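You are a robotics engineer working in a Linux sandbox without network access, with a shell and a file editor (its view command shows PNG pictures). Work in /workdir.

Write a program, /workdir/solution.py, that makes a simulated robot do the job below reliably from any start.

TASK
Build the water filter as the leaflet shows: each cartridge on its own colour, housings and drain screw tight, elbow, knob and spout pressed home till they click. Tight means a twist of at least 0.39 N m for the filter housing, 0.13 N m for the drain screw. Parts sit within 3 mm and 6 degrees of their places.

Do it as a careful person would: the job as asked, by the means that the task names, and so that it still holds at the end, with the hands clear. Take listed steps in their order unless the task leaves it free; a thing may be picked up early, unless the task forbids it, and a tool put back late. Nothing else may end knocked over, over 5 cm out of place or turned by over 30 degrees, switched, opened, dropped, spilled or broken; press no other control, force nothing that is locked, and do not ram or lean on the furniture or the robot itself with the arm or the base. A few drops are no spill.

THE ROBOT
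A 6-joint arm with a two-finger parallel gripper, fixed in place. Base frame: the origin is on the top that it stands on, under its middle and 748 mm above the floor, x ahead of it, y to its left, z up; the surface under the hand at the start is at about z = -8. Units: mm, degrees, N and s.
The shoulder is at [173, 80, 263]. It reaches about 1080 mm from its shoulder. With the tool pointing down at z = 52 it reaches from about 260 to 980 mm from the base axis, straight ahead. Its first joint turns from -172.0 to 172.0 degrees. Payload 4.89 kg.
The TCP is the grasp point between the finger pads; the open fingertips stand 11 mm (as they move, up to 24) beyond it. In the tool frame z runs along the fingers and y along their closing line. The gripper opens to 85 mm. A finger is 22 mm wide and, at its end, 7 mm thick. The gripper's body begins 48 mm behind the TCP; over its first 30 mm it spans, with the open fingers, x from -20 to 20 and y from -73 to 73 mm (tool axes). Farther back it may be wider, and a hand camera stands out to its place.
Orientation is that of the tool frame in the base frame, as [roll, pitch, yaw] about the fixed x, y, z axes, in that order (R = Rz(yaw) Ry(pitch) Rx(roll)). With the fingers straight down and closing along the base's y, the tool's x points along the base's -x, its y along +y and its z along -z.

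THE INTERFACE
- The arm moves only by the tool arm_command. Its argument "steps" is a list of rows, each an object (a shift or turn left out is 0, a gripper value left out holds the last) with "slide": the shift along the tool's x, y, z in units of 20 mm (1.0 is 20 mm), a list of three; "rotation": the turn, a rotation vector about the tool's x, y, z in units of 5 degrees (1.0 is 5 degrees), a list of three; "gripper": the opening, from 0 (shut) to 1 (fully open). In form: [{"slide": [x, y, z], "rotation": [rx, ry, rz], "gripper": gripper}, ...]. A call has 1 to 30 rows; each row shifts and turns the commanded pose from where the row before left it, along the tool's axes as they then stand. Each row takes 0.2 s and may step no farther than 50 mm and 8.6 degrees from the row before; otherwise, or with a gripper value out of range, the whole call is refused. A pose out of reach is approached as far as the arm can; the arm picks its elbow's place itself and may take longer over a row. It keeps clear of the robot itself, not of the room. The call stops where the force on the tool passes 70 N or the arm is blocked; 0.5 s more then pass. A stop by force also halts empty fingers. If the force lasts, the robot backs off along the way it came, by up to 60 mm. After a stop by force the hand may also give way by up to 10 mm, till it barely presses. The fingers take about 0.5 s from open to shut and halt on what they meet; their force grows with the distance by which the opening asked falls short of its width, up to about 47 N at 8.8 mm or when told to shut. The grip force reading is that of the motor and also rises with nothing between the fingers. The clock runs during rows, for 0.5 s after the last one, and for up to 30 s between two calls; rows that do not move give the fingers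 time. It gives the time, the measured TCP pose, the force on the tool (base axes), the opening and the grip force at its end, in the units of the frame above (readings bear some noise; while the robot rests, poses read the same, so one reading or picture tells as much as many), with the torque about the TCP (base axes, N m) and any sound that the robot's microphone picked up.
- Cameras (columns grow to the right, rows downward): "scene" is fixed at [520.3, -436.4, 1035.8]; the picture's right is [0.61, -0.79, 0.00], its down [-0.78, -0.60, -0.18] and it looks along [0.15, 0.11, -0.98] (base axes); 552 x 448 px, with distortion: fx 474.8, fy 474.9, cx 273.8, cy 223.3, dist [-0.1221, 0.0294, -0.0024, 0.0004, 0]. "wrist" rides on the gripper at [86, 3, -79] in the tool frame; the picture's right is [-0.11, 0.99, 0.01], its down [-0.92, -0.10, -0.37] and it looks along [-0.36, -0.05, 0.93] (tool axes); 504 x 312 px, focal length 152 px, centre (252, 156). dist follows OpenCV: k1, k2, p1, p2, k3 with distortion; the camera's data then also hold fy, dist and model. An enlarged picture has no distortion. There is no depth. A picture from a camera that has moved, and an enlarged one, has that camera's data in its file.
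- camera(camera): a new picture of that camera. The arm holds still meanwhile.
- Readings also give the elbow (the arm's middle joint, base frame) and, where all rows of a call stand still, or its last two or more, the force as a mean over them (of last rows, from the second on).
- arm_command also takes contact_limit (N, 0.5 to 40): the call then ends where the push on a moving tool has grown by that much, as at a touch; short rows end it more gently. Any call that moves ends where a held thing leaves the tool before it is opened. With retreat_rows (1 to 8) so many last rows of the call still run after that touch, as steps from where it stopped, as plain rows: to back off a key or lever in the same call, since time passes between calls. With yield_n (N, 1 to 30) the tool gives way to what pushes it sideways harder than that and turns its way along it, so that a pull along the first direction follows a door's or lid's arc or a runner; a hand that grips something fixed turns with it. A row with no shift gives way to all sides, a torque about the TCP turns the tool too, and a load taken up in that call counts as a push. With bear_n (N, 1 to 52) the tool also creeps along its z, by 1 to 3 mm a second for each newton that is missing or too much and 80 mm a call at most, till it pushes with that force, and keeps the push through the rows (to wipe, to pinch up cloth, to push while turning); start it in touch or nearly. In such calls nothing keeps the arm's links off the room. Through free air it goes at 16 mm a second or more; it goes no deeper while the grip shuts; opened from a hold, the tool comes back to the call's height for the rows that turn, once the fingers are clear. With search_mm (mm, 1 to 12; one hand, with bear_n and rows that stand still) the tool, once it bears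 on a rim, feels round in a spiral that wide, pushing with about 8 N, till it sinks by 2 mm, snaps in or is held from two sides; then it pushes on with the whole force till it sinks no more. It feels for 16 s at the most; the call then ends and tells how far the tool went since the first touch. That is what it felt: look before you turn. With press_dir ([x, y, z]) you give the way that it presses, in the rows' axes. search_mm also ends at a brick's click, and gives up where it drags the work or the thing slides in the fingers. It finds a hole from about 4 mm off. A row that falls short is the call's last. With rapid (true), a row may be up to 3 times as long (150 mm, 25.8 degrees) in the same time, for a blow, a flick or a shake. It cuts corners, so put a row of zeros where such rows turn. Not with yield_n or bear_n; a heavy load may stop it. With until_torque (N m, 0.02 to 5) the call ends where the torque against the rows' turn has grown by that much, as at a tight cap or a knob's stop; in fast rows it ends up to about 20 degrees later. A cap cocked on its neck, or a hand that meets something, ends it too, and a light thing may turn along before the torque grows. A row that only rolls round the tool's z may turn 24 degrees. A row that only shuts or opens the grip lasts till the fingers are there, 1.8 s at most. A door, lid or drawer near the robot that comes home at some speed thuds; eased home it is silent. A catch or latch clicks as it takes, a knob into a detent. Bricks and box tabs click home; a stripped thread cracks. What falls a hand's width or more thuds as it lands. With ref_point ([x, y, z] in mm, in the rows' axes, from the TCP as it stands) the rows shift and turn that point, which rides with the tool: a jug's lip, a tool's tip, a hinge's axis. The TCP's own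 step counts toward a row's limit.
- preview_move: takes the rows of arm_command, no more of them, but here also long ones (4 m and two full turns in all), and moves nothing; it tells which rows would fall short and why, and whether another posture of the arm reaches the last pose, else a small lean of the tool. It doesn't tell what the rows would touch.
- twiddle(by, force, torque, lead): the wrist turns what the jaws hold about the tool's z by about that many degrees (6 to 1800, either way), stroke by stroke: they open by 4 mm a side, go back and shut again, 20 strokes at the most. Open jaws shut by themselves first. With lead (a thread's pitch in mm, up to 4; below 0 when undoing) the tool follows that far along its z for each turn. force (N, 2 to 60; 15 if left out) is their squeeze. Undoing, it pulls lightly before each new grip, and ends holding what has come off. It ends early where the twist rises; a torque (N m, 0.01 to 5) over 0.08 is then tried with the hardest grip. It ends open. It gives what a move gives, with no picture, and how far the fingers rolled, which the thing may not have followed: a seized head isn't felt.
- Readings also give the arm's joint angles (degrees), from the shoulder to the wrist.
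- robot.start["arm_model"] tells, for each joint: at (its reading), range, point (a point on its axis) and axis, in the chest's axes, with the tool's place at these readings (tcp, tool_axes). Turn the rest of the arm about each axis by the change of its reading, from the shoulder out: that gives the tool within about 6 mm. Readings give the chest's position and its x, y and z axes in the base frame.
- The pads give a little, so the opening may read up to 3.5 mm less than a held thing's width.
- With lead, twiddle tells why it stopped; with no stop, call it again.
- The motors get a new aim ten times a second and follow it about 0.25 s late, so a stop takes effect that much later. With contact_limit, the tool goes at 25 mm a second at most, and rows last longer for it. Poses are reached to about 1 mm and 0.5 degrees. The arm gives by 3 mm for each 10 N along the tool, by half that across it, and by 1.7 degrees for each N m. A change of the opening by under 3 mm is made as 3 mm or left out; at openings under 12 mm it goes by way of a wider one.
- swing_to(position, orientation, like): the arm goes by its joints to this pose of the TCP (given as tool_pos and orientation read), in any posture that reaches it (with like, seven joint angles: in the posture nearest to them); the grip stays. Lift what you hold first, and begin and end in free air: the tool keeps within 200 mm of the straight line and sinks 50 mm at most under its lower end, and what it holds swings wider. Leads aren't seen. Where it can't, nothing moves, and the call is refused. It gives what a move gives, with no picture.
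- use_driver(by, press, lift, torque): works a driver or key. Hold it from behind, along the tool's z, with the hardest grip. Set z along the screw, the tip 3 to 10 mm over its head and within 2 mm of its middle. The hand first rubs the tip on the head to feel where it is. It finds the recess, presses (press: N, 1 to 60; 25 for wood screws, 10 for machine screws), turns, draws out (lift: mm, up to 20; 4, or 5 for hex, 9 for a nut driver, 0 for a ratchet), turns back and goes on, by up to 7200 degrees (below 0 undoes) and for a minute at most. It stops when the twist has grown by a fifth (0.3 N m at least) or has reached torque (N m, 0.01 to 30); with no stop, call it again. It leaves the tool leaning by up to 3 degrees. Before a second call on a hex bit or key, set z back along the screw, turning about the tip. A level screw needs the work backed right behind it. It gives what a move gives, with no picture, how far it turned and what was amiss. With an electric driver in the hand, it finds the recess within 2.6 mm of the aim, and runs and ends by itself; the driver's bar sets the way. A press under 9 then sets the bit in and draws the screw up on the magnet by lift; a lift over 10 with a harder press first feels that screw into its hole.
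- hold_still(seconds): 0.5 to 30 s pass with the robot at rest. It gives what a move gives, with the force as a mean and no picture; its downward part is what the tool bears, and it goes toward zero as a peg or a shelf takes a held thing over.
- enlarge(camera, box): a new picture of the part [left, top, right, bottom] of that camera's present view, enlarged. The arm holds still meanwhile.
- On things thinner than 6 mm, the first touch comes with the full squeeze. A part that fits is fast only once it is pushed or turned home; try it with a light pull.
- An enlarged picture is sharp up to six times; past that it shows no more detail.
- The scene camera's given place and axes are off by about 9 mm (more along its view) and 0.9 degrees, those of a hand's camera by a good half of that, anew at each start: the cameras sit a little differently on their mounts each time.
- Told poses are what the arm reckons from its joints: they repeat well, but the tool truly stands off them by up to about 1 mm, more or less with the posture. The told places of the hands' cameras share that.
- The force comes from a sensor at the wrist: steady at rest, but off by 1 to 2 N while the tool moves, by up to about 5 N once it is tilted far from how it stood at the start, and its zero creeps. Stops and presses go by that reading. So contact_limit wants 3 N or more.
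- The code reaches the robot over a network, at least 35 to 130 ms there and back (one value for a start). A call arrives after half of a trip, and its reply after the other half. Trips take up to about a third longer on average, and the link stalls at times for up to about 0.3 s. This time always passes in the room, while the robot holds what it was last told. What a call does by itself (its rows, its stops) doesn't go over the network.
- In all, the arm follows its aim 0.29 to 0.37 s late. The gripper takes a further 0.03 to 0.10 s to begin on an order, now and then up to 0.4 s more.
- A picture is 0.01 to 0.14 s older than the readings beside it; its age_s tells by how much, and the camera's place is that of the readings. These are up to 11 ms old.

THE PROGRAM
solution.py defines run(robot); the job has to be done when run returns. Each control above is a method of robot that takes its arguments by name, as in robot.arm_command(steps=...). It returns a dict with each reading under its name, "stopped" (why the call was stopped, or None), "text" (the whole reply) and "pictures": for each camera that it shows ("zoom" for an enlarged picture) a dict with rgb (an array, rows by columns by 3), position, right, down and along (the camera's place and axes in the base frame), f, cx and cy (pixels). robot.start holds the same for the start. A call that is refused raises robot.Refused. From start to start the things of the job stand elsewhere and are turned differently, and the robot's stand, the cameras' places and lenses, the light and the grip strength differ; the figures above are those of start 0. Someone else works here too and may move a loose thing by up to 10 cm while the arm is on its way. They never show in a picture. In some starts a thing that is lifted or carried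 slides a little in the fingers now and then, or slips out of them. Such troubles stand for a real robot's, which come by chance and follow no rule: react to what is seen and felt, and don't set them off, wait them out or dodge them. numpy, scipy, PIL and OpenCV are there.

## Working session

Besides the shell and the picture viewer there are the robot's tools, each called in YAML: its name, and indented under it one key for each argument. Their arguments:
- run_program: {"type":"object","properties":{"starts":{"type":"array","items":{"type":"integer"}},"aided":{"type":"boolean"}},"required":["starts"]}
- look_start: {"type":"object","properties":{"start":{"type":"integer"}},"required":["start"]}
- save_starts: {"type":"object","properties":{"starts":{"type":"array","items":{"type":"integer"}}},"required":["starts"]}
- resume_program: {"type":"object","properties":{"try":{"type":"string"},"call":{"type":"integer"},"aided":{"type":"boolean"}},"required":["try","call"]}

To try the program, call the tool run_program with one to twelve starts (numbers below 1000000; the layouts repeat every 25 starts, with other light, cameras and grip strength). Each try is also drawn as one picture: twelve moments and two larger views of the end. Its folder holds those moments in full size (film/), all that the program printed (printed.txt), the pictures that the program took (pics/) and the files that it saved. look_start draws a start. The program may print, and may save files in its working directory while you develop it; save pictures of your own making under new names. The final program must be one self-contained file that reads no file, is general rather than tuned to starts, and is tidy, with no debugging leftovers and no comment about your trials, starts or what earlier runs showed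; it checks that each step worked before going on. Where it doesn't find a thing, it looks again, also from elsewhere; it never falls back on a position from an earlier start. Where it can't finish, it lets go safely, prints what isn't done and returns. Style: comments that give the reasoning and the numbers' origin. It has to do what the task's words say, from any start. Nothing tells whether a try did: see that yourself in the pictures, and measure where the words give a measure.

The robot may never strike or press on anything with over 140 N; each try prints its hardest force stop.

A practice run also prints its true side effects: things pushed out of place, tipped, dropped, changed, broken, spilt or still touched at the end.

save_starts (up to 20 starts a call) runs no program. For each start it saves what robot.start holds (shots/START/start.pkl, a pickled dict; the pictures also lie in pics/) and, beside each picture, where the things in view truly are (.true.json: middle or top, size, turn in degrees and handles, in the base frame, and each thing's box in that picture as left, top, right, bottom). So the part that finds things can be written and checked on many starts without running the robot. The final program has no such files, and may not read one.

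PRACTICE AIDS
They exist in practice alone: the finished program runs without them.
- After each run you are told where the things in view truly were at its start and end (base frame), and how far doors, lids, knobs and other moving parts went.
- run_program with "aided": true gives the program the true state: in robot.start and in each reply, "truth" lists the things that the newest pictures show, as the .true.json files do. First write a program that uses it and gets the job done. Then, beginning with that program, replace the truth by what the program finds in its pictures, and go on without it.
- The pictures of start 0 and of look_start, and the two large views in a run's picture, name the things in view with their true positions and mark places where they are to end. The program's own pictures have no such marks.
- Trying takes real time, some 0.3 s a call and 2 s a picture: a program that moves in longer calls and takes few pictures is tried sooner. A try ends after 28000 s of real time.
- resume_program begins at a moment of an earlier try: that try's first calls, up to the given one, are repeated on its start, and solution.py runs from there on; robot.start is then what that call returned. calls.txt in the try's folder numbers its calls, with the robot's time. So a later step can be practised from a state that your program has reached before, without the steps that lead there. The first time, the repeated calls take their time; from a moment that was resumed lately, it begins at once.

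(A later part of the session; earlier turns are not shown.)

```bash
cd /workdir && cat src/e_search.py src/f_bench.py
```

```text
# How freely a fit may shift and turn a part: flat on a known top, or anyhow.
RESTING = (9, 9, 0.3, 0.3, 0.3, 20)
LOOSE = (9, 9, 5, 6, 6, 20)


def colour_at(shots, points, solids=()):
    """The median colour of those of the points that the pictures show."""
    colours = np.concatenate([
        shot.colours(shot.project(points[shot.shows(points) & ~hidden(points, shot.eye, solids)])) for shot in shots])
    return np.median(colours, axis=0) if len(colours) else np.full(3, np.nan)


def has_tone(colour, tone):
    """Whether a colour, as a share of white, can be of that tone; the bounds are wide on purpose."""
    red, green, blue = colour
    return {None: True, 'dark': max(colour) < 0.38, 'red': green < 0.68 * red,
            'yellow': blue < 0.8 * green and green < 1.05 * red,
            'light': min(colour) > 0.38 and max(colour) < 1.4 * min(colour)}[tone]


class Part:
    """One part of the kit, and where it was last seen."""

    def __init__(self, kind, scale, pose=None):
        self.kind, self.scale, self.pose = kind, scale, pose
        self.shape = Shape(kind.rods, scale)
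        self.jutting = self.shape.skin[(self.shape.skin[:, 0] > 12 * scale) & (kind.period == 360)]
        self.failed_grasps = []
        self.at, self.facing = None, 0.0  # its place on the base, and its heading there
        self.seated = self.fast = False  # whether it is in that place; whether it has clicked or is tight

    @property
    def middle(self):
        return self.pose @ self.shape.middle

    def solids(self, pose=None):
        return [rod.placed(pose or self.pose) for rod in self.shape.rods]

    def twins(self, pose):
        """The poses in which it looks as in this one, as far as they matter to where it is gripped."""
        if self.kind in (RING, KNOB):
            return [pose @ Pose(R=turn(UP * spin)) for spin in range(0, 360, self.kind.period or 15)]
        return [pose] + [pose @ tipped(2 * self.shape.middle[2], 180)] * self.kind.two_ended

    def rests(self):
        return [Pose(rest.p * self.scale, rest.R) for rest in self.kind.rests]

    def colour(self, pose, shots, solids):
        skin = np.concatenate([rod.skin(3.0) for rod in self.shape.rods if not rod.clear])
        return colour_at(shots, pose @ skin, list(solids) + [rod.placed(pose) for rod in self.shape.rods])

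    def search(self, rest, places, shots, solids, white):
        """(merit, pose) for where it may rest in that way on one of the places."""
        kind, shape = self.kind, self.shape
        # The part turns about its core, so that the colour there holds for every heading.
        height, radius = np.multiply(kind.core, self.scale)
        core = rest @ (height * UP)
        rest = rest.shifted(core * (-1, -1, 0))
        if kind.tone:
            ring = core[2] * UP + radius * np.array([level(angle) for angle in range(0, 360, 72)])
            contrast = standing_out(shots, kind.tone, places, ring, solids)
            patches = [places[np.linalg.norm(places - places[seed], axis=1) < 16]
                       for seed in best_apart(contrast, places, 24, 8 + len(places) // 2500)]
        else:
            cells = np.unique(places[:, :2] // 80, axis=0, return_inverse=True)[1].ravel()
            patches = [places[cells == cell] for cell in range(cells.max() + 1)]
        # Headings are tried so closely that no end of the part is off by more than 4 mm.
        sweep = np.linalg.norm((rest @ shape.skin)[:, :2], axis=1).max()
        round_from_above = abs(rest.z[2]) > 0.9 and kind.period < 360
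        yaws = [0] if round_from_above else np.arange(0, 360, np.degrees(8 / sweep))
        guesses = []
        for patch in patches:
            middle = patch.mean(axis=0)
            poses = [Pose(middle, turn(UP * yaw)) @ rest for yaw in yaws]
            near = in_the_way(solids, shots, middle, 2 * shape.reach + 20)
            if kind.tone and len(poses) > 30:
                # A long part's other end has the same tone, which rules most headings out.
                ends = np.array([pose @ shape.rods[0].circle(0.4, 0.9 * shape.rods[0].radii[0], 15)[0]
                                 for pose in poses])
                contrast = standing_out(shots, kind.tone, ends.reshape(-1, 3), np.zeros((1, 3)), near)
                poses = [poses[k] for k in np.argsort(-contrast.reshape(len(poses), -1).mean(axis=1))[:12]]
            scores = np.array([line_scores(shape, pose, patch - middle, shots, near) for pose in poses])
            for place in best_apart(scores.max(axis=0), patch, 32, 2):
                guesses.append((scores[:, place].max(), poses[scores[:, place].argmax()].shifted(patch[place] - middle)))
        scores, poses = zip(*guesses) if guesses else ((), ())
        for best in best_apart(scores, np.reshape([pose @ shape.middle for pose in poses], (-1, 3)), 10, 10):
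            pose, share = fit(shape, poses[best], shots, RESTING, 4.0, solids)
            if has_tone(self.colour(pose, shots, solids) / white, kind.tone):
                # A single view doesn't tell how high a thing is, so it is easier to deceive.
                yield share * min(0.6 * sum(shot.shows(pose @ shape.middle) for shot in shots), 1), pose


def best_apart(scores, points, gap, count):
    """The numbers of the best-scoring points that lie at least that far apart."""
    scores = np.array(scores, float)
    for _ in range(count):
        if scores.any():
            best = scores.argmax()
            scores[np.linalg.norm(points - points[best], axis=1) < gap] = 0
            yield best


def in_the_way(solids, shots, centre, radius):
    """Those of the solids that may hide some of a ball in one of the pictures."""
    lines = np.concatenate([np.linspace(centre, shot.eye, 30) for shot in shots])
    return [solid for solid in solids if solid.distance(lines).min() < radius + 12]


def find_boards(shots, table, white):
    """The leaflets as boxes that take in the stand behind them.

    Any long straight edge may be a board's foot; it is one where, all round the rim, the paper is
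    nearly white and lighter than what lies beyond.
    """
    corners = np.array([(x * BOARD_WIDTH / 2, 0, z * BOARD_HEIGHT) for x, z in ((-1, 0), (1, 0), (1, 1), (-1, 1))])
    sides = list(zip(corners, np.roll(corners, -1, axis=0)))
    rim = np.concatenate([np.linspace(a, b, 14)[1:-1] for a, b in sides])
    inward = np.repeat([4 * cross(unit(b - a), EY) for a, b in sides], 12, axis=0)
    light = [cv2.dilate(np.log(TONES['light'](*cv2.split(shot.rgb / white)) + 0.05), np.ones((3, 3), np.uint8))
             for shot in shots]

    def merits(pose, size, shifts, first=None):
        total, count = 0.0, 30
        for shot, image in zip(shots, light):
            inner, outer = (pose @ (size * rim + side * inward)[:first] + shifts[:, None] for side in (1, -1))
            seen = shot.shows(inner) & shot.shows(outer)
            paper, beyond = sample(image, shot.project(inner)), sample(image, shot.project(outer))
            votes = np.where(paper > np.log(0.68), np.clip((paper - beyond) / 0.3, -0.5, 1), -0.5)
            total, count = total + (seen * votes).sum(axis=1), count + seen.sum(axis=1)
        return total / count

    feet = []
    for shot, image in zip(shots, light):
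        lines = cv2.createLineSegmentDetector(scale=0.5).detect((200 + 75 * image).clip(0, 255).astype(np.uint8))[0]
        for rays in shot.rays(np.reshape([] if lines is None else lines, (-1, 2, 2))):
            a, b = shot.eye + rays * (table + 2 - shot.eye[2]) / rays[:, 2:]
            if rays[:, 2].max() < -0.4 and 80 < dist(a, b) < 1.5 * BOARD_WIDTH:
                along = unit(b - a) * np.sign(cross(b - a, a - shot.eye)[2])
                pose = Pose((a + b) / 2, turn(UP * heading(along)) @ turn(-EX * BOARD_LEAN))
                feet.append((merits(pose, dist(a, b) / BOARD_WIDTH, np.zeros((1, 3)), 12)[0], pose))
    guesses, boards = [], []
    for _, pose in sorted(feet, key=lambda foot: -foot[0])[:16]:
        shifts = np.outer(np.arange(-200, 201, 5), pose.x)
        for size in np.arange(0.9, 1.35, 0.02):
            scores = merits(pose, size, shifts)
            guesses.append((scores.max(), pose.shifted(shifts[scores.argmax()]), size))
    for merit, pose, size in sorted(guesses, key=lambda guess: -guess[0]):
        board = Box(size * corners[0], size * corners[2] + 100 * EY, pose)
        if merit > 0.26 and all(dist(board.middle, other.middle) > BOARD_WIDTH for other in boards):
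            boards.append(board)
            board.merit = merit  # DEV
    return boards


# --------------------------------------------------------------------------------------------------
# The bench: what is known to stand where.
# --------------------------------------------------------------------------------------------------

# Tall parts come first, so that what they hide is allowed for when the others are sought.
KIT = [(TUBE, 3), (SPOUT, 1), (RING, 3)] + [(kind, 1) for kind in CARTRIDGES[::-1]] + [
    (HOUSING, 3), (KNOB, 1), (SCREW, 1), (ELBOW, 1)]
BENCH_RADIUS = 620.0  # how far round the base they are sought
PLAIN = 0.48  # a part plainly shows where this share of its outline does; a lookalike gives up to 0.44


class Bench:
    def __init__(self):
        self.base = self.rack = self.ridge = self.white = None
        self.scale, self.table, self.right_end = 1.0, 0.0, 0.0
        self.boards, self.parts = [], []

    def set_up(self, base, scale, shots):
        self.base, self.scale, self.table = base, scale, base.p[2]
        # The flat tops of the ports tell what white looks like in this light.
        self.white = colour_at(shots, np.array([self.on_base(port + 7.5 * level(angle), PORT_TOP)
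                                                for port in PORTS for angle in (0, 120, 240)]))
        self.boards = find_boards(shots, self.table, self.white)

    def on_base(self, at, height):
        return self.base @ (self.scale * (at + height * UP))

    def seat(self, part, height):
        """The part's pose in its place on the base, with its foot at that height."""
        return Pose(self.on_base(part.at, height), self.base.R @ turn(UP * part.facing))

    def assembly(self):
        """The base with all that is on it, as one part."""
        rods = BASE_RODS + [rod.placed(self.base.inverse()).placed(Pose(), 1 / self.scale)
                            for part in self.parts if part.seated for rod in part.solids()]
        return Part(Kind('base', rods, None, (0, 0), [Pose()], [], (0, 0, 0), period=360), self.scale, self.base)

    def move_base(self, pose):
        for part in self.parts:
            if part.seated:
                part.pose = pose @ self.base.inverse() @ part.pose
        self.base = pose

    def tops(self):
        """The flat things that a part can rest on, beside the table."""
        plate = self.base and PLATE.placed(self.base, self.scale)
        return [top for top in (plate, self.rack, self.ridge) if top]

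    def solids(self, without=None):
        """All that can hide a part."""
        return (self.boards + self.tops() + [rod.placed(self.base, self.scale) for rod in BASE_RODS if self.base]
                + [solid for part in self.parts if part is not without and part.pose for solid in part.solids()])

    def obstacles(self, without=None):
        """All that the arm can hit: also the table, the walls, and the robot's own stand and foot."""
        return self.solids(without) + self.walls() + [
            Box((-2000, -2000, -2000), (2000, 2000, self.table)), Box((-160, -160, -20), (160, 160, 0)),
            Rod((60, 0, 0), (60, 0, 350), 90)]

    def walls(self):
        """The bench is in a corner. The walls are taken to stand as near as the things on it allow."""
        if not self.boards or not self.rack:
            return []
        board = min(self.boards, key=lambda board: dist(board.middle, self.base.p))
        frame = Pose(board.pose @ (board.half * (0, -1, 1)), turn(UP * heading(board.pose.x)))
        things = [self.rack.middle + 60 * frame.x] + [part.middle for part in self.parts if part.pose]
        self.right_end = max(self.right_end, frame.local(things)[:, 0].max() + 70)
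        return [Box((-2000, 0, -2000), (2000, 500, 2000), frame),
                Box((self.right_end, -2000, -2000), (self.right_end + 500, 2000, 2000), frame)]

    def floor_at(self, point):
        """The height of the table or the flat top under the point; the ridge is too narrow to count."""
        under = np.r_[point[:2], self.table + 1]
        return max([self.table] + [top.middle[2] + top.half[2] for top in self.tops()
                                   if top is not self.ridge and top.distance(under) < 0])

    def places(self, centre, radius):
        """Points on the table, or on what stands flat on it, where a part may be."""
        places = ground_grid(centre, radius, self.table)
        for board in self.boards:
            local = board.pose.local(places)
            places = places[(local[:, 1] < -board.half[1]) | (np.abs(local[:, 0]) > board.half[0])]
        for top in self.tops():
            places[top.distance(places + UP) < 0, 2] = top.middle[2] + top.half[2]
        return places

    def free_spot(self, part):
        """A roomy spot near the base. Between the base and the robot there is sure to be table."""
        spots = ground_grid(0.72 * self.base.p, 200, self.table, 15)
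        room = np.min([solid.distance(spots + 5 * UP) for solid in self.solids(part)], axis=0)
        return spots[np.argmax(np.minimum(room, 110) - 0.2 * np.linalg.norm(spots - self.base.p, axis=1))]

    def ways_to_rest(self, part, places):
        """(rest, places) for how and where the part may be, first as it comes and then after a fall."""
        kind, scale = part.kind, self.scale
        on_table = np.c_[places[:, :2], np.full(len(places), self.table)]
        if kind is RING:
            yield Pose(), on_table + scale * RIDGE_TOP * UP
        elif kind is TUBE:
            yield Pose(), on_table + scale * RACK_TUBES[0, 2] * UP
        elif kind is SPOUT and self.rack:
            # Its hole is at one end of the rack, and it leans toward its hook there.
            ends = np.abs(self.rack.pose.local(on_table))[:, :2] - scale * RACK_SPOUT[:2]
            yield tipped(0, 4), on_table[np.hypot(*ends.T) < 14] + scale * RACK_SPOUT[2] * UP
        for rest in part.rests():
            yield rest, places

    def candidates(self, part, shots, places, wanted=1):
        """Where the part may be, as (merit, pose), the likeliest first."""
        solids, finds, kept = self.solids(part), [], []
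        for rest, spots in self.ways_to_rest(part, places):
            if len(spots) and sum(merit > PLAIN * (1 if part.kind.tone else 0.7) for merit, _ in kept) < wanted:
                finds += part.search(rest, spots, shots, solids, self.white)
            taken, kept = [other.middle for other in self.parts if other is not part and other.pose], []
            for merit, pose in sorted(finds, key=lambda find: -find[0]):
                inside = np.any([solid.distance(pose @ part.shape.skin) < -1.5 for solid in solids], axis=0)
                if inside.mean() < 0.25 and all(dist(pose @ part.shape.middle, point) > 20 for point in taken):
                    kept.append((merit, pose))
                    taken.append(pose @ part.shape.middle)
        self.log.append((part.kind, kept))  # DEV
        return kept

    log = []  # DEV

    def take_stock(self, shots):
        """Find the kit's parts round the base. One that doesn't show gets no pose for now."""
        for kind, count in KIT:
            places = self.places(self.base.p, BENCH_RADIUS)
            parts = [Part(kind, self.scale) for _ in range(count)]
            finds = self.candidates(parts[0], shots, places, 1 if kind is TUBE else count)
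            poses = [pose for merit, pose in finds if merit > 0.22]
            if kind is TUBE:
                poses = self.find_rack(poses, shots) or poses
            for part, pose in zip(parts, poses):
                part.pose = pose
            self.parts += parts
            if kind is RING and len(poses) > 1:
                self.ridge = self.ridge_under([pose.p for pose in poses[:count]])

    def find_rack(self, tubes, shots):
        """Place the rack by any two of its row of tubes, which is on its far side. Gives the row."""
        shape = Shape([TUBE.rods[0].placed(Pose(at)) for at in RACK_TUBES], self.scale)
        slots, finds = RACK_TUBES * self.scale, []
        for (a, b), (first, second) in itertools.product(itertools.permutations(tubes, 2),
                                                         itertools.combinations(slots, 2)):
            if abs(dist(a.p, b.p) - dist(first, second)) < 6 and cross(a.p - self.base.p, b.p - a.p)[2] > 0:
                axes = turn(UP * heading(b.p - a.p))
                finds.append(fit(shape, Pose(a.p - axes @ first, axes), shots, (9, 9, 0.01, 0.01, 0.01, 5)))
        pose, share = max(finds, key=lambda find: find[1], default=(None, 0))
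        self.rack_merit = sorted({round(find[1], 2) for find in finds})[::-1]  # DEV
        if share < 0.25:
            return []
        self.rack = RACK.placed(pose, self.scale)
        return [Pose(pose @ slot) for slot in slots]

    def ridge_under(self, feet):
        """The ridge is some 20 mm wide and runs through the row of rings."""
        a, b = max(itertools.combinations(feet, 2), key=lambda pair: dist(*pair))
        half = dist(a, b) / 2 + 40
        frame = Pose(np.r_[(a + b)[:2] / 2, self.table], turn(UP * heading(b - a)))
        return Box((-half, -13, 0), (half, 13, RIDGE_TOP * self.scale - 1), frame)
```

```bash
cd /workdir && cat src/g_plan.py src/h_scout.py
```

```text
# --------------------------------------------------------------------------------------------------
# Planning: how to hold a part, where to look from, and how to get there without touching anything.
# --------------------------------------------------------------------------------------------------

ROOM = 12.0  # more room than this round the hand is no better
STRADDLE = 16.0  # the jaws come down this much wider than what they are to grip
RELEASE = 10.0  # and open by this much to let go
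LIFT = 20.0  # a straight lift that frees a part from any hole that it stands in
CLUTTER = 110.0  # a loose thing that has been moved unseen may stand this high over the table
DETOUR = 20.0  # the cost of setting a part down to grip it anew; an easy move costs about 10


def slant(tool):
    """The cost of leaning the hand: an upright one grips deepest and sees best."""
    return (angle_between(tool.z, -UP) / 25) ** 2


class Obstacles:
    def __init__(self, solids):
        self.solids = solids
        self.middles = np.reshape([solid.middle for solid in solids], (-1, 3))
        self.reaches = np.reshape([solid.reach for solid in solids], (-1, 1))

    def gaps(self, spheres):
        """How near the spheres come to each of the solids that are close by."""
        near = cdist(self.middles, spheres[:, :3]) < self.reaches + spheres[:, 3] + 2 * ROOM
        return [(solid.distance(spheres[row, :3]) - spheres[row, 3]).min()
                for solid, row in zip(self.solids, near) if row.any()]


class Grasp:
    """A pose of the tool on a part, and the part's width there."""

    def __init__(self, tool, part_pose, width, cost):
        self.tool, self.width, self.cost = tool, width, cost
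        self.hold = tool.inverse() @ part_pose
        self.opening = min(width + STRADDLE, FULL_OPENING)


class Planner:
    def __init__(self, arm, camera, bench):
        self.arm, self.kinematics, self.lens, self.bench = arm, arm.kinematics, camera.lens, bench

    def body(self, opening, load=()):
        """The hand, and the points of what it holds, as spheres in the tool frame."""
        hand = hand_spheres(opening, self.lens)
        # Only the fingertips are meant to come close to things; the rest is also less well measured.
        return np.concatenate([hand + np.outer(hand[:, 2] < -20, (0, 0, 0, 3)),
                               np.c_[np.reshape(load, (-1, 3)), np.ones(len(load))]])

    def gaps(self, pose, q, body, obstacles):
        """The gaps round hand and arm."""
        body = carried(pose, body)
        arm, links = self.kinematics.bulk(q)
        return np.array(obstacles.gaps(np.concatenate([body, arm + (0, 0, 0, 10)]))
                        + [(link.distance(body[:, :3]) - body[:, 3]).min() for link in links])

    def strain(self, pose, body, obstacles):
        """A cost for being near things and near the joints' limits; infinite where it can't be."""
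        q = self.kinematics.joints(pose)
        if q is None:
            return np.inf
        gaps = self.gaps(pose, q, body, obstacles)
        if gaps.min() < 0.5:
            return np.inf
        spare = np.minimum(q - self.kinematics.low, self.kinematics.high - q)
        return (np.sum(np.maximum(ROOM / gaps - 1, 0)) + np.sum(np.maximum(20 - spare, 0) ** 2) / 30
                + abs(q[5]) / 120)

    def height(self, pose, body):
        return (body[:, :3] @ pose.R[2] - body[:, 3]).min() + pose.p[2] - self.bench.table

    def lifted(self, pose, by):
        """The pose that much higher, and drawn in as far as the arm's reach then asks."""
        for inward in np.r_[0, np.geomspace(3, 300, 30)]:
            higher = pose.shifted(by * UP - inward * level(heading(pose.p)))
            if self.kinematics.joints(higher) is not None:
                return higher
        return pose

    def rise(self, pose, body, height, back=0.0, spacing=15.0):
        """Poses that lead back along the fingers and then up, till all of the body is that high."""
        way = [pose.shifted(-by * pose.z) for by in np.arange(0, back + 1, spacing)]
        climb = height - self.height(way[-1], body)
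        count = int(np.ceil(climb / spacing - 0.1))
        return way + [self.lifted(way[-1], climb * (k + 1) / count) for k in range(count)]

    def way_out(self, pose, opening, obstacles, height):
        """The cost and the poses of the better way for the open hand to go from the pose, or to come."""
        body, best = self.body(opening), (np.inf, None)
        for back in (0.0, 45.0):
            worst, way = 0.0, self.rise(pose, body, height, back)
            for at in way:
                worst = max(worst, back / 45 + self.strain(at, body, obstacles))
                if worst >= best[0]:
                    break
            if worst < best[0] or not back:
                best = worst, way
        return best

    def route(self, start, goal, body, obstacles):
        """Poses that lead up, across by the joints, and down to the goal."""
        best = (-np.inf, None)
        for height in ([0] if dist(start.p[:2], goal.p[:2]) < 100 else []) + [CLUTTER + 30, 190, 250, 330]:
            up, down = self.rise(start, body, height, spacing=30), self.rise(goal, body, height, spacing=30)[::-1]
            first, last = (self.kinematics.joints(pose) for pose in (up[-1], down[0]))
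            first = self.arm.q if first is None else first
            if last is None:
                continue
            over = [self.kinematics.chain(q)[1] for q in np.linspace(first, last, 21)]
            rows = sum(max(dist(a.p, b.p) / 36, a.angle_to(b) / 6.3) for a, b in zip(over, over[1:]))
            over = [self.kinematics.chain(q)[1] for q in np.linspace(first, last, int(rows) + 2)[1:-1]]
            over = [self.lifted(pose, max(height - self.height(pose, body), 0)) for pose in over]
            # The arm lags and cuts corners on its way across, so it needs more room there.
            spare = min((self.least_gap(pose, body, obstacles) - need
                         for leg, need in ((up[1:] + down[:-1], 1), (over, 18)) for pose in leg), default=0)
            if spare > best[0]:
                best = spare, up[1:] + up[-1:] + over + down[:1] + down
            if spare >= 0:
                break
        if best[0] < -12:
            raise Trouble('no free way there')
        return best[1]

    def least_gap(self, pose, body, obstacles):
        q = self.kinematics.joints(pose)
        return -99.0 if q is None else self.gaps(pose, q, body, obstacles).min()

    def viewpoint(self, points, solids, earlier, distance=230.0):
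        """A pose from which the points are well seen, from another side than from the earlier eyes."""
        target, options = points.mean(axis=0), []
        points = points[::len(points) // 40 + 1]
        # These sight lines (in the tool frame) pass the open fingers and lie well inside the picture.
        sights = unit([(-0.3, 0, 1), (0.1, 0, 1), (-0.2, 0.55, 1), (-0.2, -0.55, 1)])
        for azimuth, tilt, sight, far in itertools.product(range(0, 360, 30), range(-45, 46, 15), sights, (1, 1.4)):
            axes = tool_axes(heading(self.arm.pose.y) + azimuth, tilt)
            eye = target - far * distance * axes @ sight
            pose = Pose(eye - axes @ self.lens.p, axes)
            q = self.kinematics.joints(pose)
            if q is not None:
                alike = sum(max(45 - angle_between(eye - target, other - target), 0) for other in earlier)
                flat = max(angle_between(eye - target, UP) - 30, 0)
                options.append((np.abs(q - self.arm.q).max() / 10 + alike / 2 + flat / 3 + 5 * far, eye, pose))
        body, obstacles = self.body(self.arm.opening), Obstacles(self.bench.obstacles())
        best = (np.inf, None)
        for cost, eye, pose in sorted(options, key=lambda option: option[0]):
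            if cost < best[0] and self.height(pose, body) > CLUTTER:
                cost += 30 * hidden(points, eye, solids).mean()
                if cost < best[0] and self.least_gap(pose, body, obstacles) > 20:
                    best = cost, pose
        if best[1] is None:
            raise Trouble('no place to look from')
        return best[1]

    def grasps(self, part, pose, grips):
        """Every way to grip the part at that pose with the jaws level."""
        floor = self.bench.floor_at(pose @ part.shape.middle)
        for (rank, (x, z, width, closing)), twin in itertools.product(enumerate(grips), part.twins(pose)):
            width *= part.scale
            first = heading(twin.R.T @ cross(UP, twin.z))
            lines = [level(first + angle) for angle in range(0, 360, 15)] if closing is None else [closing, -closing]
            for line, tilt in itertools.product(lines @ twin.R.T, range(-60, 61, 10)):
                if abs(line[2]) < (0.2 if closing is None else 0.39):
                    axes = tool_axes(heading(line) + 90, tilt)
                    tip = twin @ (part.scale * np.array([x, 0, z])) + GRIP_DEPTH * part.scale * axes[:, 2]
                    # The lower corner of a tilted pad has to stay off what the part lies on.
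                    tip[2] = max(tip[2], floor + 1.5 + PAD_WIDTH / 2 * abs(axes[2, 0]))
                    tool = Pose(tip - tip_length(width) * axes[:, 2], axes)
                    failures = sum(tool.angle_to(other) < 25 for other in part.failed_grasps)
                    yield Grasp(tool, twin, width, 2 * rank + slant(tool) + 6 * failures)

    def picks(self, part, pose, grasps):
        """Those of the grasps that the hand can get to, the best first."""
        others = self.bench.obstacles(part)
        around, including = Obstacles(others), Obstacles(others + part.solids(pose))
        queue = [(grasp.cost, number, 0, grasp) for number, grasp in enumerate(grasps)
                 if self.kinematics.joints(grasp.tool.shifted(LIFT * UP)) is not None]
        # Each further check can only add to a grasp's cost, so it is made only for the best so far.
        heapq.heapify(queue)
        while queue and queue[0][0] < np.inf:
            _, number, checks, grasp = heapq.heappop(queue)
            if checks == 0:
                grasp.cost += self.strain(grasp.tool, self.body(grasp.width), around) / 2
            elif checks == 1:
                grasp.cost += self.way_out(grasp.tool, grasp.opening, including, self.hover(part, pose))[0]
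            else:
                yield grasp
                continue
            heapq.heappush(queue, (grasp.cost, number, checks + 1, grasp))

    def hover(self, part, pose):
        """The height from which the hand comes down on a part."""
        return max(CLUTTER, (pose @ part.shape.skin)[:, 2].max() + 20 - self.bench.table)

    def put_cost(self, part, grasp, pose, drop, around):
        """The cost of setting the part down at the pose, from that far above, and leaving it."""
        tool, opening = pose @ grasp.hold.inverse(), grasp.width + RELEASE
        cost = self.strain(tool.shifted(drop * UP), self.body(opening), around)
        jutting = np.c_[pose @ part.jutting, np.zeros(len(part.jutting))]
        if cost == np.inf or pose.z[2] > 0.9 and min(around.gaps(jutting), default=ROOM) < 6:
            return np.inf
        including = Obstacles(around.solids + part.solids(pose))
        return cost + self.way_out(tool, opening, including, self.hover(part, pose))[0]

    def moves(self, part, pose, goal, drop, any_heading=False):
        """(cost, grasp, pose) for ways to bring the part from the pose to the goal, the best first."""
        period = 0 if any_heading else part.kind.period
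        pivot = goal.p if abs(goal.z[2]) > 0.5 else goal @ part.shape.middle
        grasps = []
        for grasp in self.grasps(part, pose, part.kind.grips):
            # A round part that is laid down is rolled so that the hand comes from above.
            rolls = part.kind.period < 360 and abs(goal.z[2]) < 0.5
            grasp.goal = goal @ Pose(R=turn(-UP * heading(grasp.hold.R[2]) * rolls))
            tool = grasp.goal @ grasp.hold.inverse()
            if tool.z[2] < -0.45 and abs(tool.y[2]) < 0.5:
                grasp.cost += slant(tool)
                grasps.append(grasp)
        around, known, best = Obstacles(self.bench.obstacles(part)), {}, {}
        for grasp in self.picks(part, pose, grasps):
            if best and grasp.cost > min(move[0] for move in best.values()) + 12 * any_heading:
                break
            facing = heading((grasp.goal @ grasp.hold.inverse()).y)
            for spin in np.arange(0, 360, period) if period else np.arange(0, 360, 15) - facing:
                put = grasp.goal.turned(turn(UP * spin), pivot)
                tool = put @ grasp.hold.inverse()
                key = (*np.round(np.r_[tool.p / 2, 20 * tool.x]), len(part.jutting) and round(heading(put.y)))
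                if key not in known:
                    known[key] = self.put_cost(part, grasp, put, drop, around)
                cost, sector = grasp.cost + known[key], round(heading(put.x + put.z) / 30) % 12
                if cost < best.get(sector, [np.inf])[0]:
                    best[sector] = cost, grasp, put
        return sorted(best.values(), key=lambda move: move[0])

    def to_seat(self, part, pose, any_heading=False):
        drop = part.scale * (part.kind.entry - part.kind.rest) + LIFT
        return self.moves(part, pose, self.bench.seat(part, part.kind.rest), drop, any_heading)

    def next_move(self, part):
        """A grasp, and where to take the part with it: to its seat, or to where it can be gripped anew.

        A part that has to face a certain way can wait for that in its own port.
        """
        faces = part.kind.period == 360

        def onward(pose, by_port):
            for stops in range(1 + by_port):
                for cost, _, _ in self.to_seat(part, pose, any_heading=stops):
                    return cost + (1 + stops) * DETOUR
            return 9 * DETOUR

        def by_way_of(moves, by_port):
            for cost, grasp, pose in moves:
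                if cost + DETOUR < cheapest():
                    options.append((cost + onward(pose, by_port), grasp, pose))

        def cheapest():
            return min((move[0] for move in options), default=np.inf)

        options = self.to_seat(part, part.pose)[:1]
        if faces and cheapest() > 1.5 * DETOUR:
            by_way_of(self.to_seat(part, part.pose, any_heading=True), False)
        spot = self.bench.free_spot(part)
        for rest in part.rests()[:2]:
            if cheapest() > 3 * DETOUR:
                goal = rest.shifted(spot - (rest @ part.shape.middle) * (1, 1, 0))
                by_way_of(self.moves(part, part.pose, goal, LIFT, any_heading=True), faces)
        if not options:
            raise Trouble('no way to grip it')
        return min(options, key=lambda move: move[0])[1:]

    def rolls(self, point, opening, obstacles):
        """The widest run of poses, 5 degrees apart, in which the upright hand has room at the point."""
        body, runs = self.body(opening), [[]]
        upright = Pose(point, tool_axes(heading(point) + 180))
        q = self.kinematics.joints(upright)
        for roll in range(-165, 166, 5) if q is not None else ():
            pose = upright @ Pose(R=turn(UP * (roll - q[5])))
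            if self.least_gap(pose, body, obstacles) > 0.5:
                runs[-1].append(pose)
            else:
                runs.append([])
        if not any(runs):
            raise Trouble('no room for the hand there')
        return max(runs, key=len)


# --------------------------------------------------------------------------------------------------
# Looking round: the robot moves its camera to find the base and the parts.
# --------------------------------------------------------------------------------------------------

# Views of the whole bench as heading from the base's, distance and tilt: two of the near half and
# two of the far one. They are taken from above the leaflets, which stand 290 mm high.
OVERVIEWS = [(28, 450, 0), (9, 740, -15), (-16, 770, -20), (-22, 450, 0)]
OVERVIEW_HEIGHT = 420.0
SURE = 0.42


class Scout:
    def __init__(self, robot):
        self.arm = Arm(robot)
        self.camera, self.bench = Camera(self.arm), Bench()
        self.planner = Planner(self.arm, self.camera, self.bench)

    def travel(self, goal, part=None, hold=None):
        """Go to the pose, perhaps with a part that sits in the hand at hold."""
        arm = self.arm
        arm.unloaded()
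        body = self.planner.body(arm.opening, hold @ part.shape.skin if part else ())
        way = self.planner.route(arm.pose, goal, body, Obstacles(self.bench.obstacles(part)))
        if not arm.follow(way + [goal]):
            raise Trouble(arm.stopped)

    def overview(self, bearing, radius, tilt):
        self.travel(Pose(radius * level(bearing) + OVERVIEW_HEIGHT * UP, tool_axes(bearing + 180, tilt)))
        return self.camera.panorama()

    def overviews(self):
        return [self.overview(heading(self.bench.base.p) + aside, radius, tilt) for aside, radius, tilt in OVERVIEWS]

    def survey(self):
        """Find the base, learn the camera's error on it, and take stock of the parts."""
        bench, camera = self.bench, self.camera
        for bearing in (-15, 25, -55, 65):
            shots = [self.overview(bearing, 520, 0)]
            base, scale, share = find_base(shots)
            if share > 0.45:
                break
        else:
            raise Trouble('the filter base is nowhere to be seen')
        bench.base = base
        shots += self.overviews()
        base, scale, camera.correction = calibrate(base, scale, shots, camera.correction, (18, 6, 2))
        bench.set_up(base, scale, shots)
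        close = self.round_base()
        base, bench.scale, camera.correction = calibrate(base, scale, shots + close, camera.correction, (9, 2, 1))
        bench.boards = [board.placed(base @ bench.base.inverse()) for board in bench.boards]
        bench.base, bench.table = base, base.p[2]
        bench.take_stock(shots)

    def round_base(self):
        """Close views of the base. The camera's offset shows only where the hand turns between them."""
        bench, planner = self.bench, self.planner
        points = bench.base @ Shape(BASE_RODS, bench.scale).skin
        body, obstacles = planner.body(self.arm.opening), Obstacles(bench.obstacles())
        shots = []
        for aside, tilt in ((110, 35), (180, 20), (180, -30), (260, -20)):
            axes = tool_axes(heading(bench.base.p) + aside, tilt)
            pose = Pose(points.mean(axis=0) - axes @ (self.camera.lens.p + 280 * unit((-0.1, 0, 1))), axes)
            # The parts aren't found yet; the tallest of them stands 160 mm high.
            pose = planner.rise(pose, body, 185)[-1]
            if planner.least_gap(pose, body, obstacles) > 20:
                self.travel(pose)
                shots.append(self.camera.look(points, 15, 0.6))
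        self.close = shots  # DEV
        return shots

    def glance(self, part, spread=RESTING):
        """Refine the part's pose in a picture from where the hand is. False if it isn't there."""
        shot = self.camera.look(part.pose @ part.shape.skin)
        return self.match(part, [shot], spread)

    def inspect(self, part):
        """The same, but more freely and from two sides."""
        return self.match(part, self.views(part, part.pose @ part.shape.skin, 230, 0.45), LOOSE, 7.0)

    def views(self, part, points, distance, pixel_size):
        shots = []
        for _ in range(2):
            self.travel(self.planner.viewpoint(points, self.bench.solids(part), [shot.eye for shot in shots], distance))
            shots.append(self.camera.look(points, 15, pixel_size))
        return shots

    def match(self, part, shots, spread, reach=5.0):
        solids = self.bench.solids(part)
        pose, share = fit(part.shape, part.pose, shots, spread, reach, solids)
        note('  match', part.kind.name, len(shots), '%.2f' % share, pose.p - part.pose.p, '%.1f' % pose.angle_to(part.pose), part.colour(pose, shots, solids) / self.bench.white)  # DEV
        if share > SURE:
            part.pose = pose
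        return share > SURE

    def find(self, part):
        """Find a part that may not be where it was: there, then round there, then all over the bench."""
        bench = self.bench
        part.seated = False
        if part.pose and self.inspect(part):
            return
        for centre, radius in ([(part.middle, 170)] if part.pose else []) + [(bench.base.p, BENCH_RADIUS)]:
            places = bench.places(centre, radius)
            shots = self.overviews() if radius > 300 else self.views(part, places, 330, 1.1)
            part.pose = None
            for _, part.pose in bench.candidates(part, shots, places)[:3]:
                if self.inspect(part):
                    return
            part.pose = None
        raise Trouble('it is nowhere to be seen')
```

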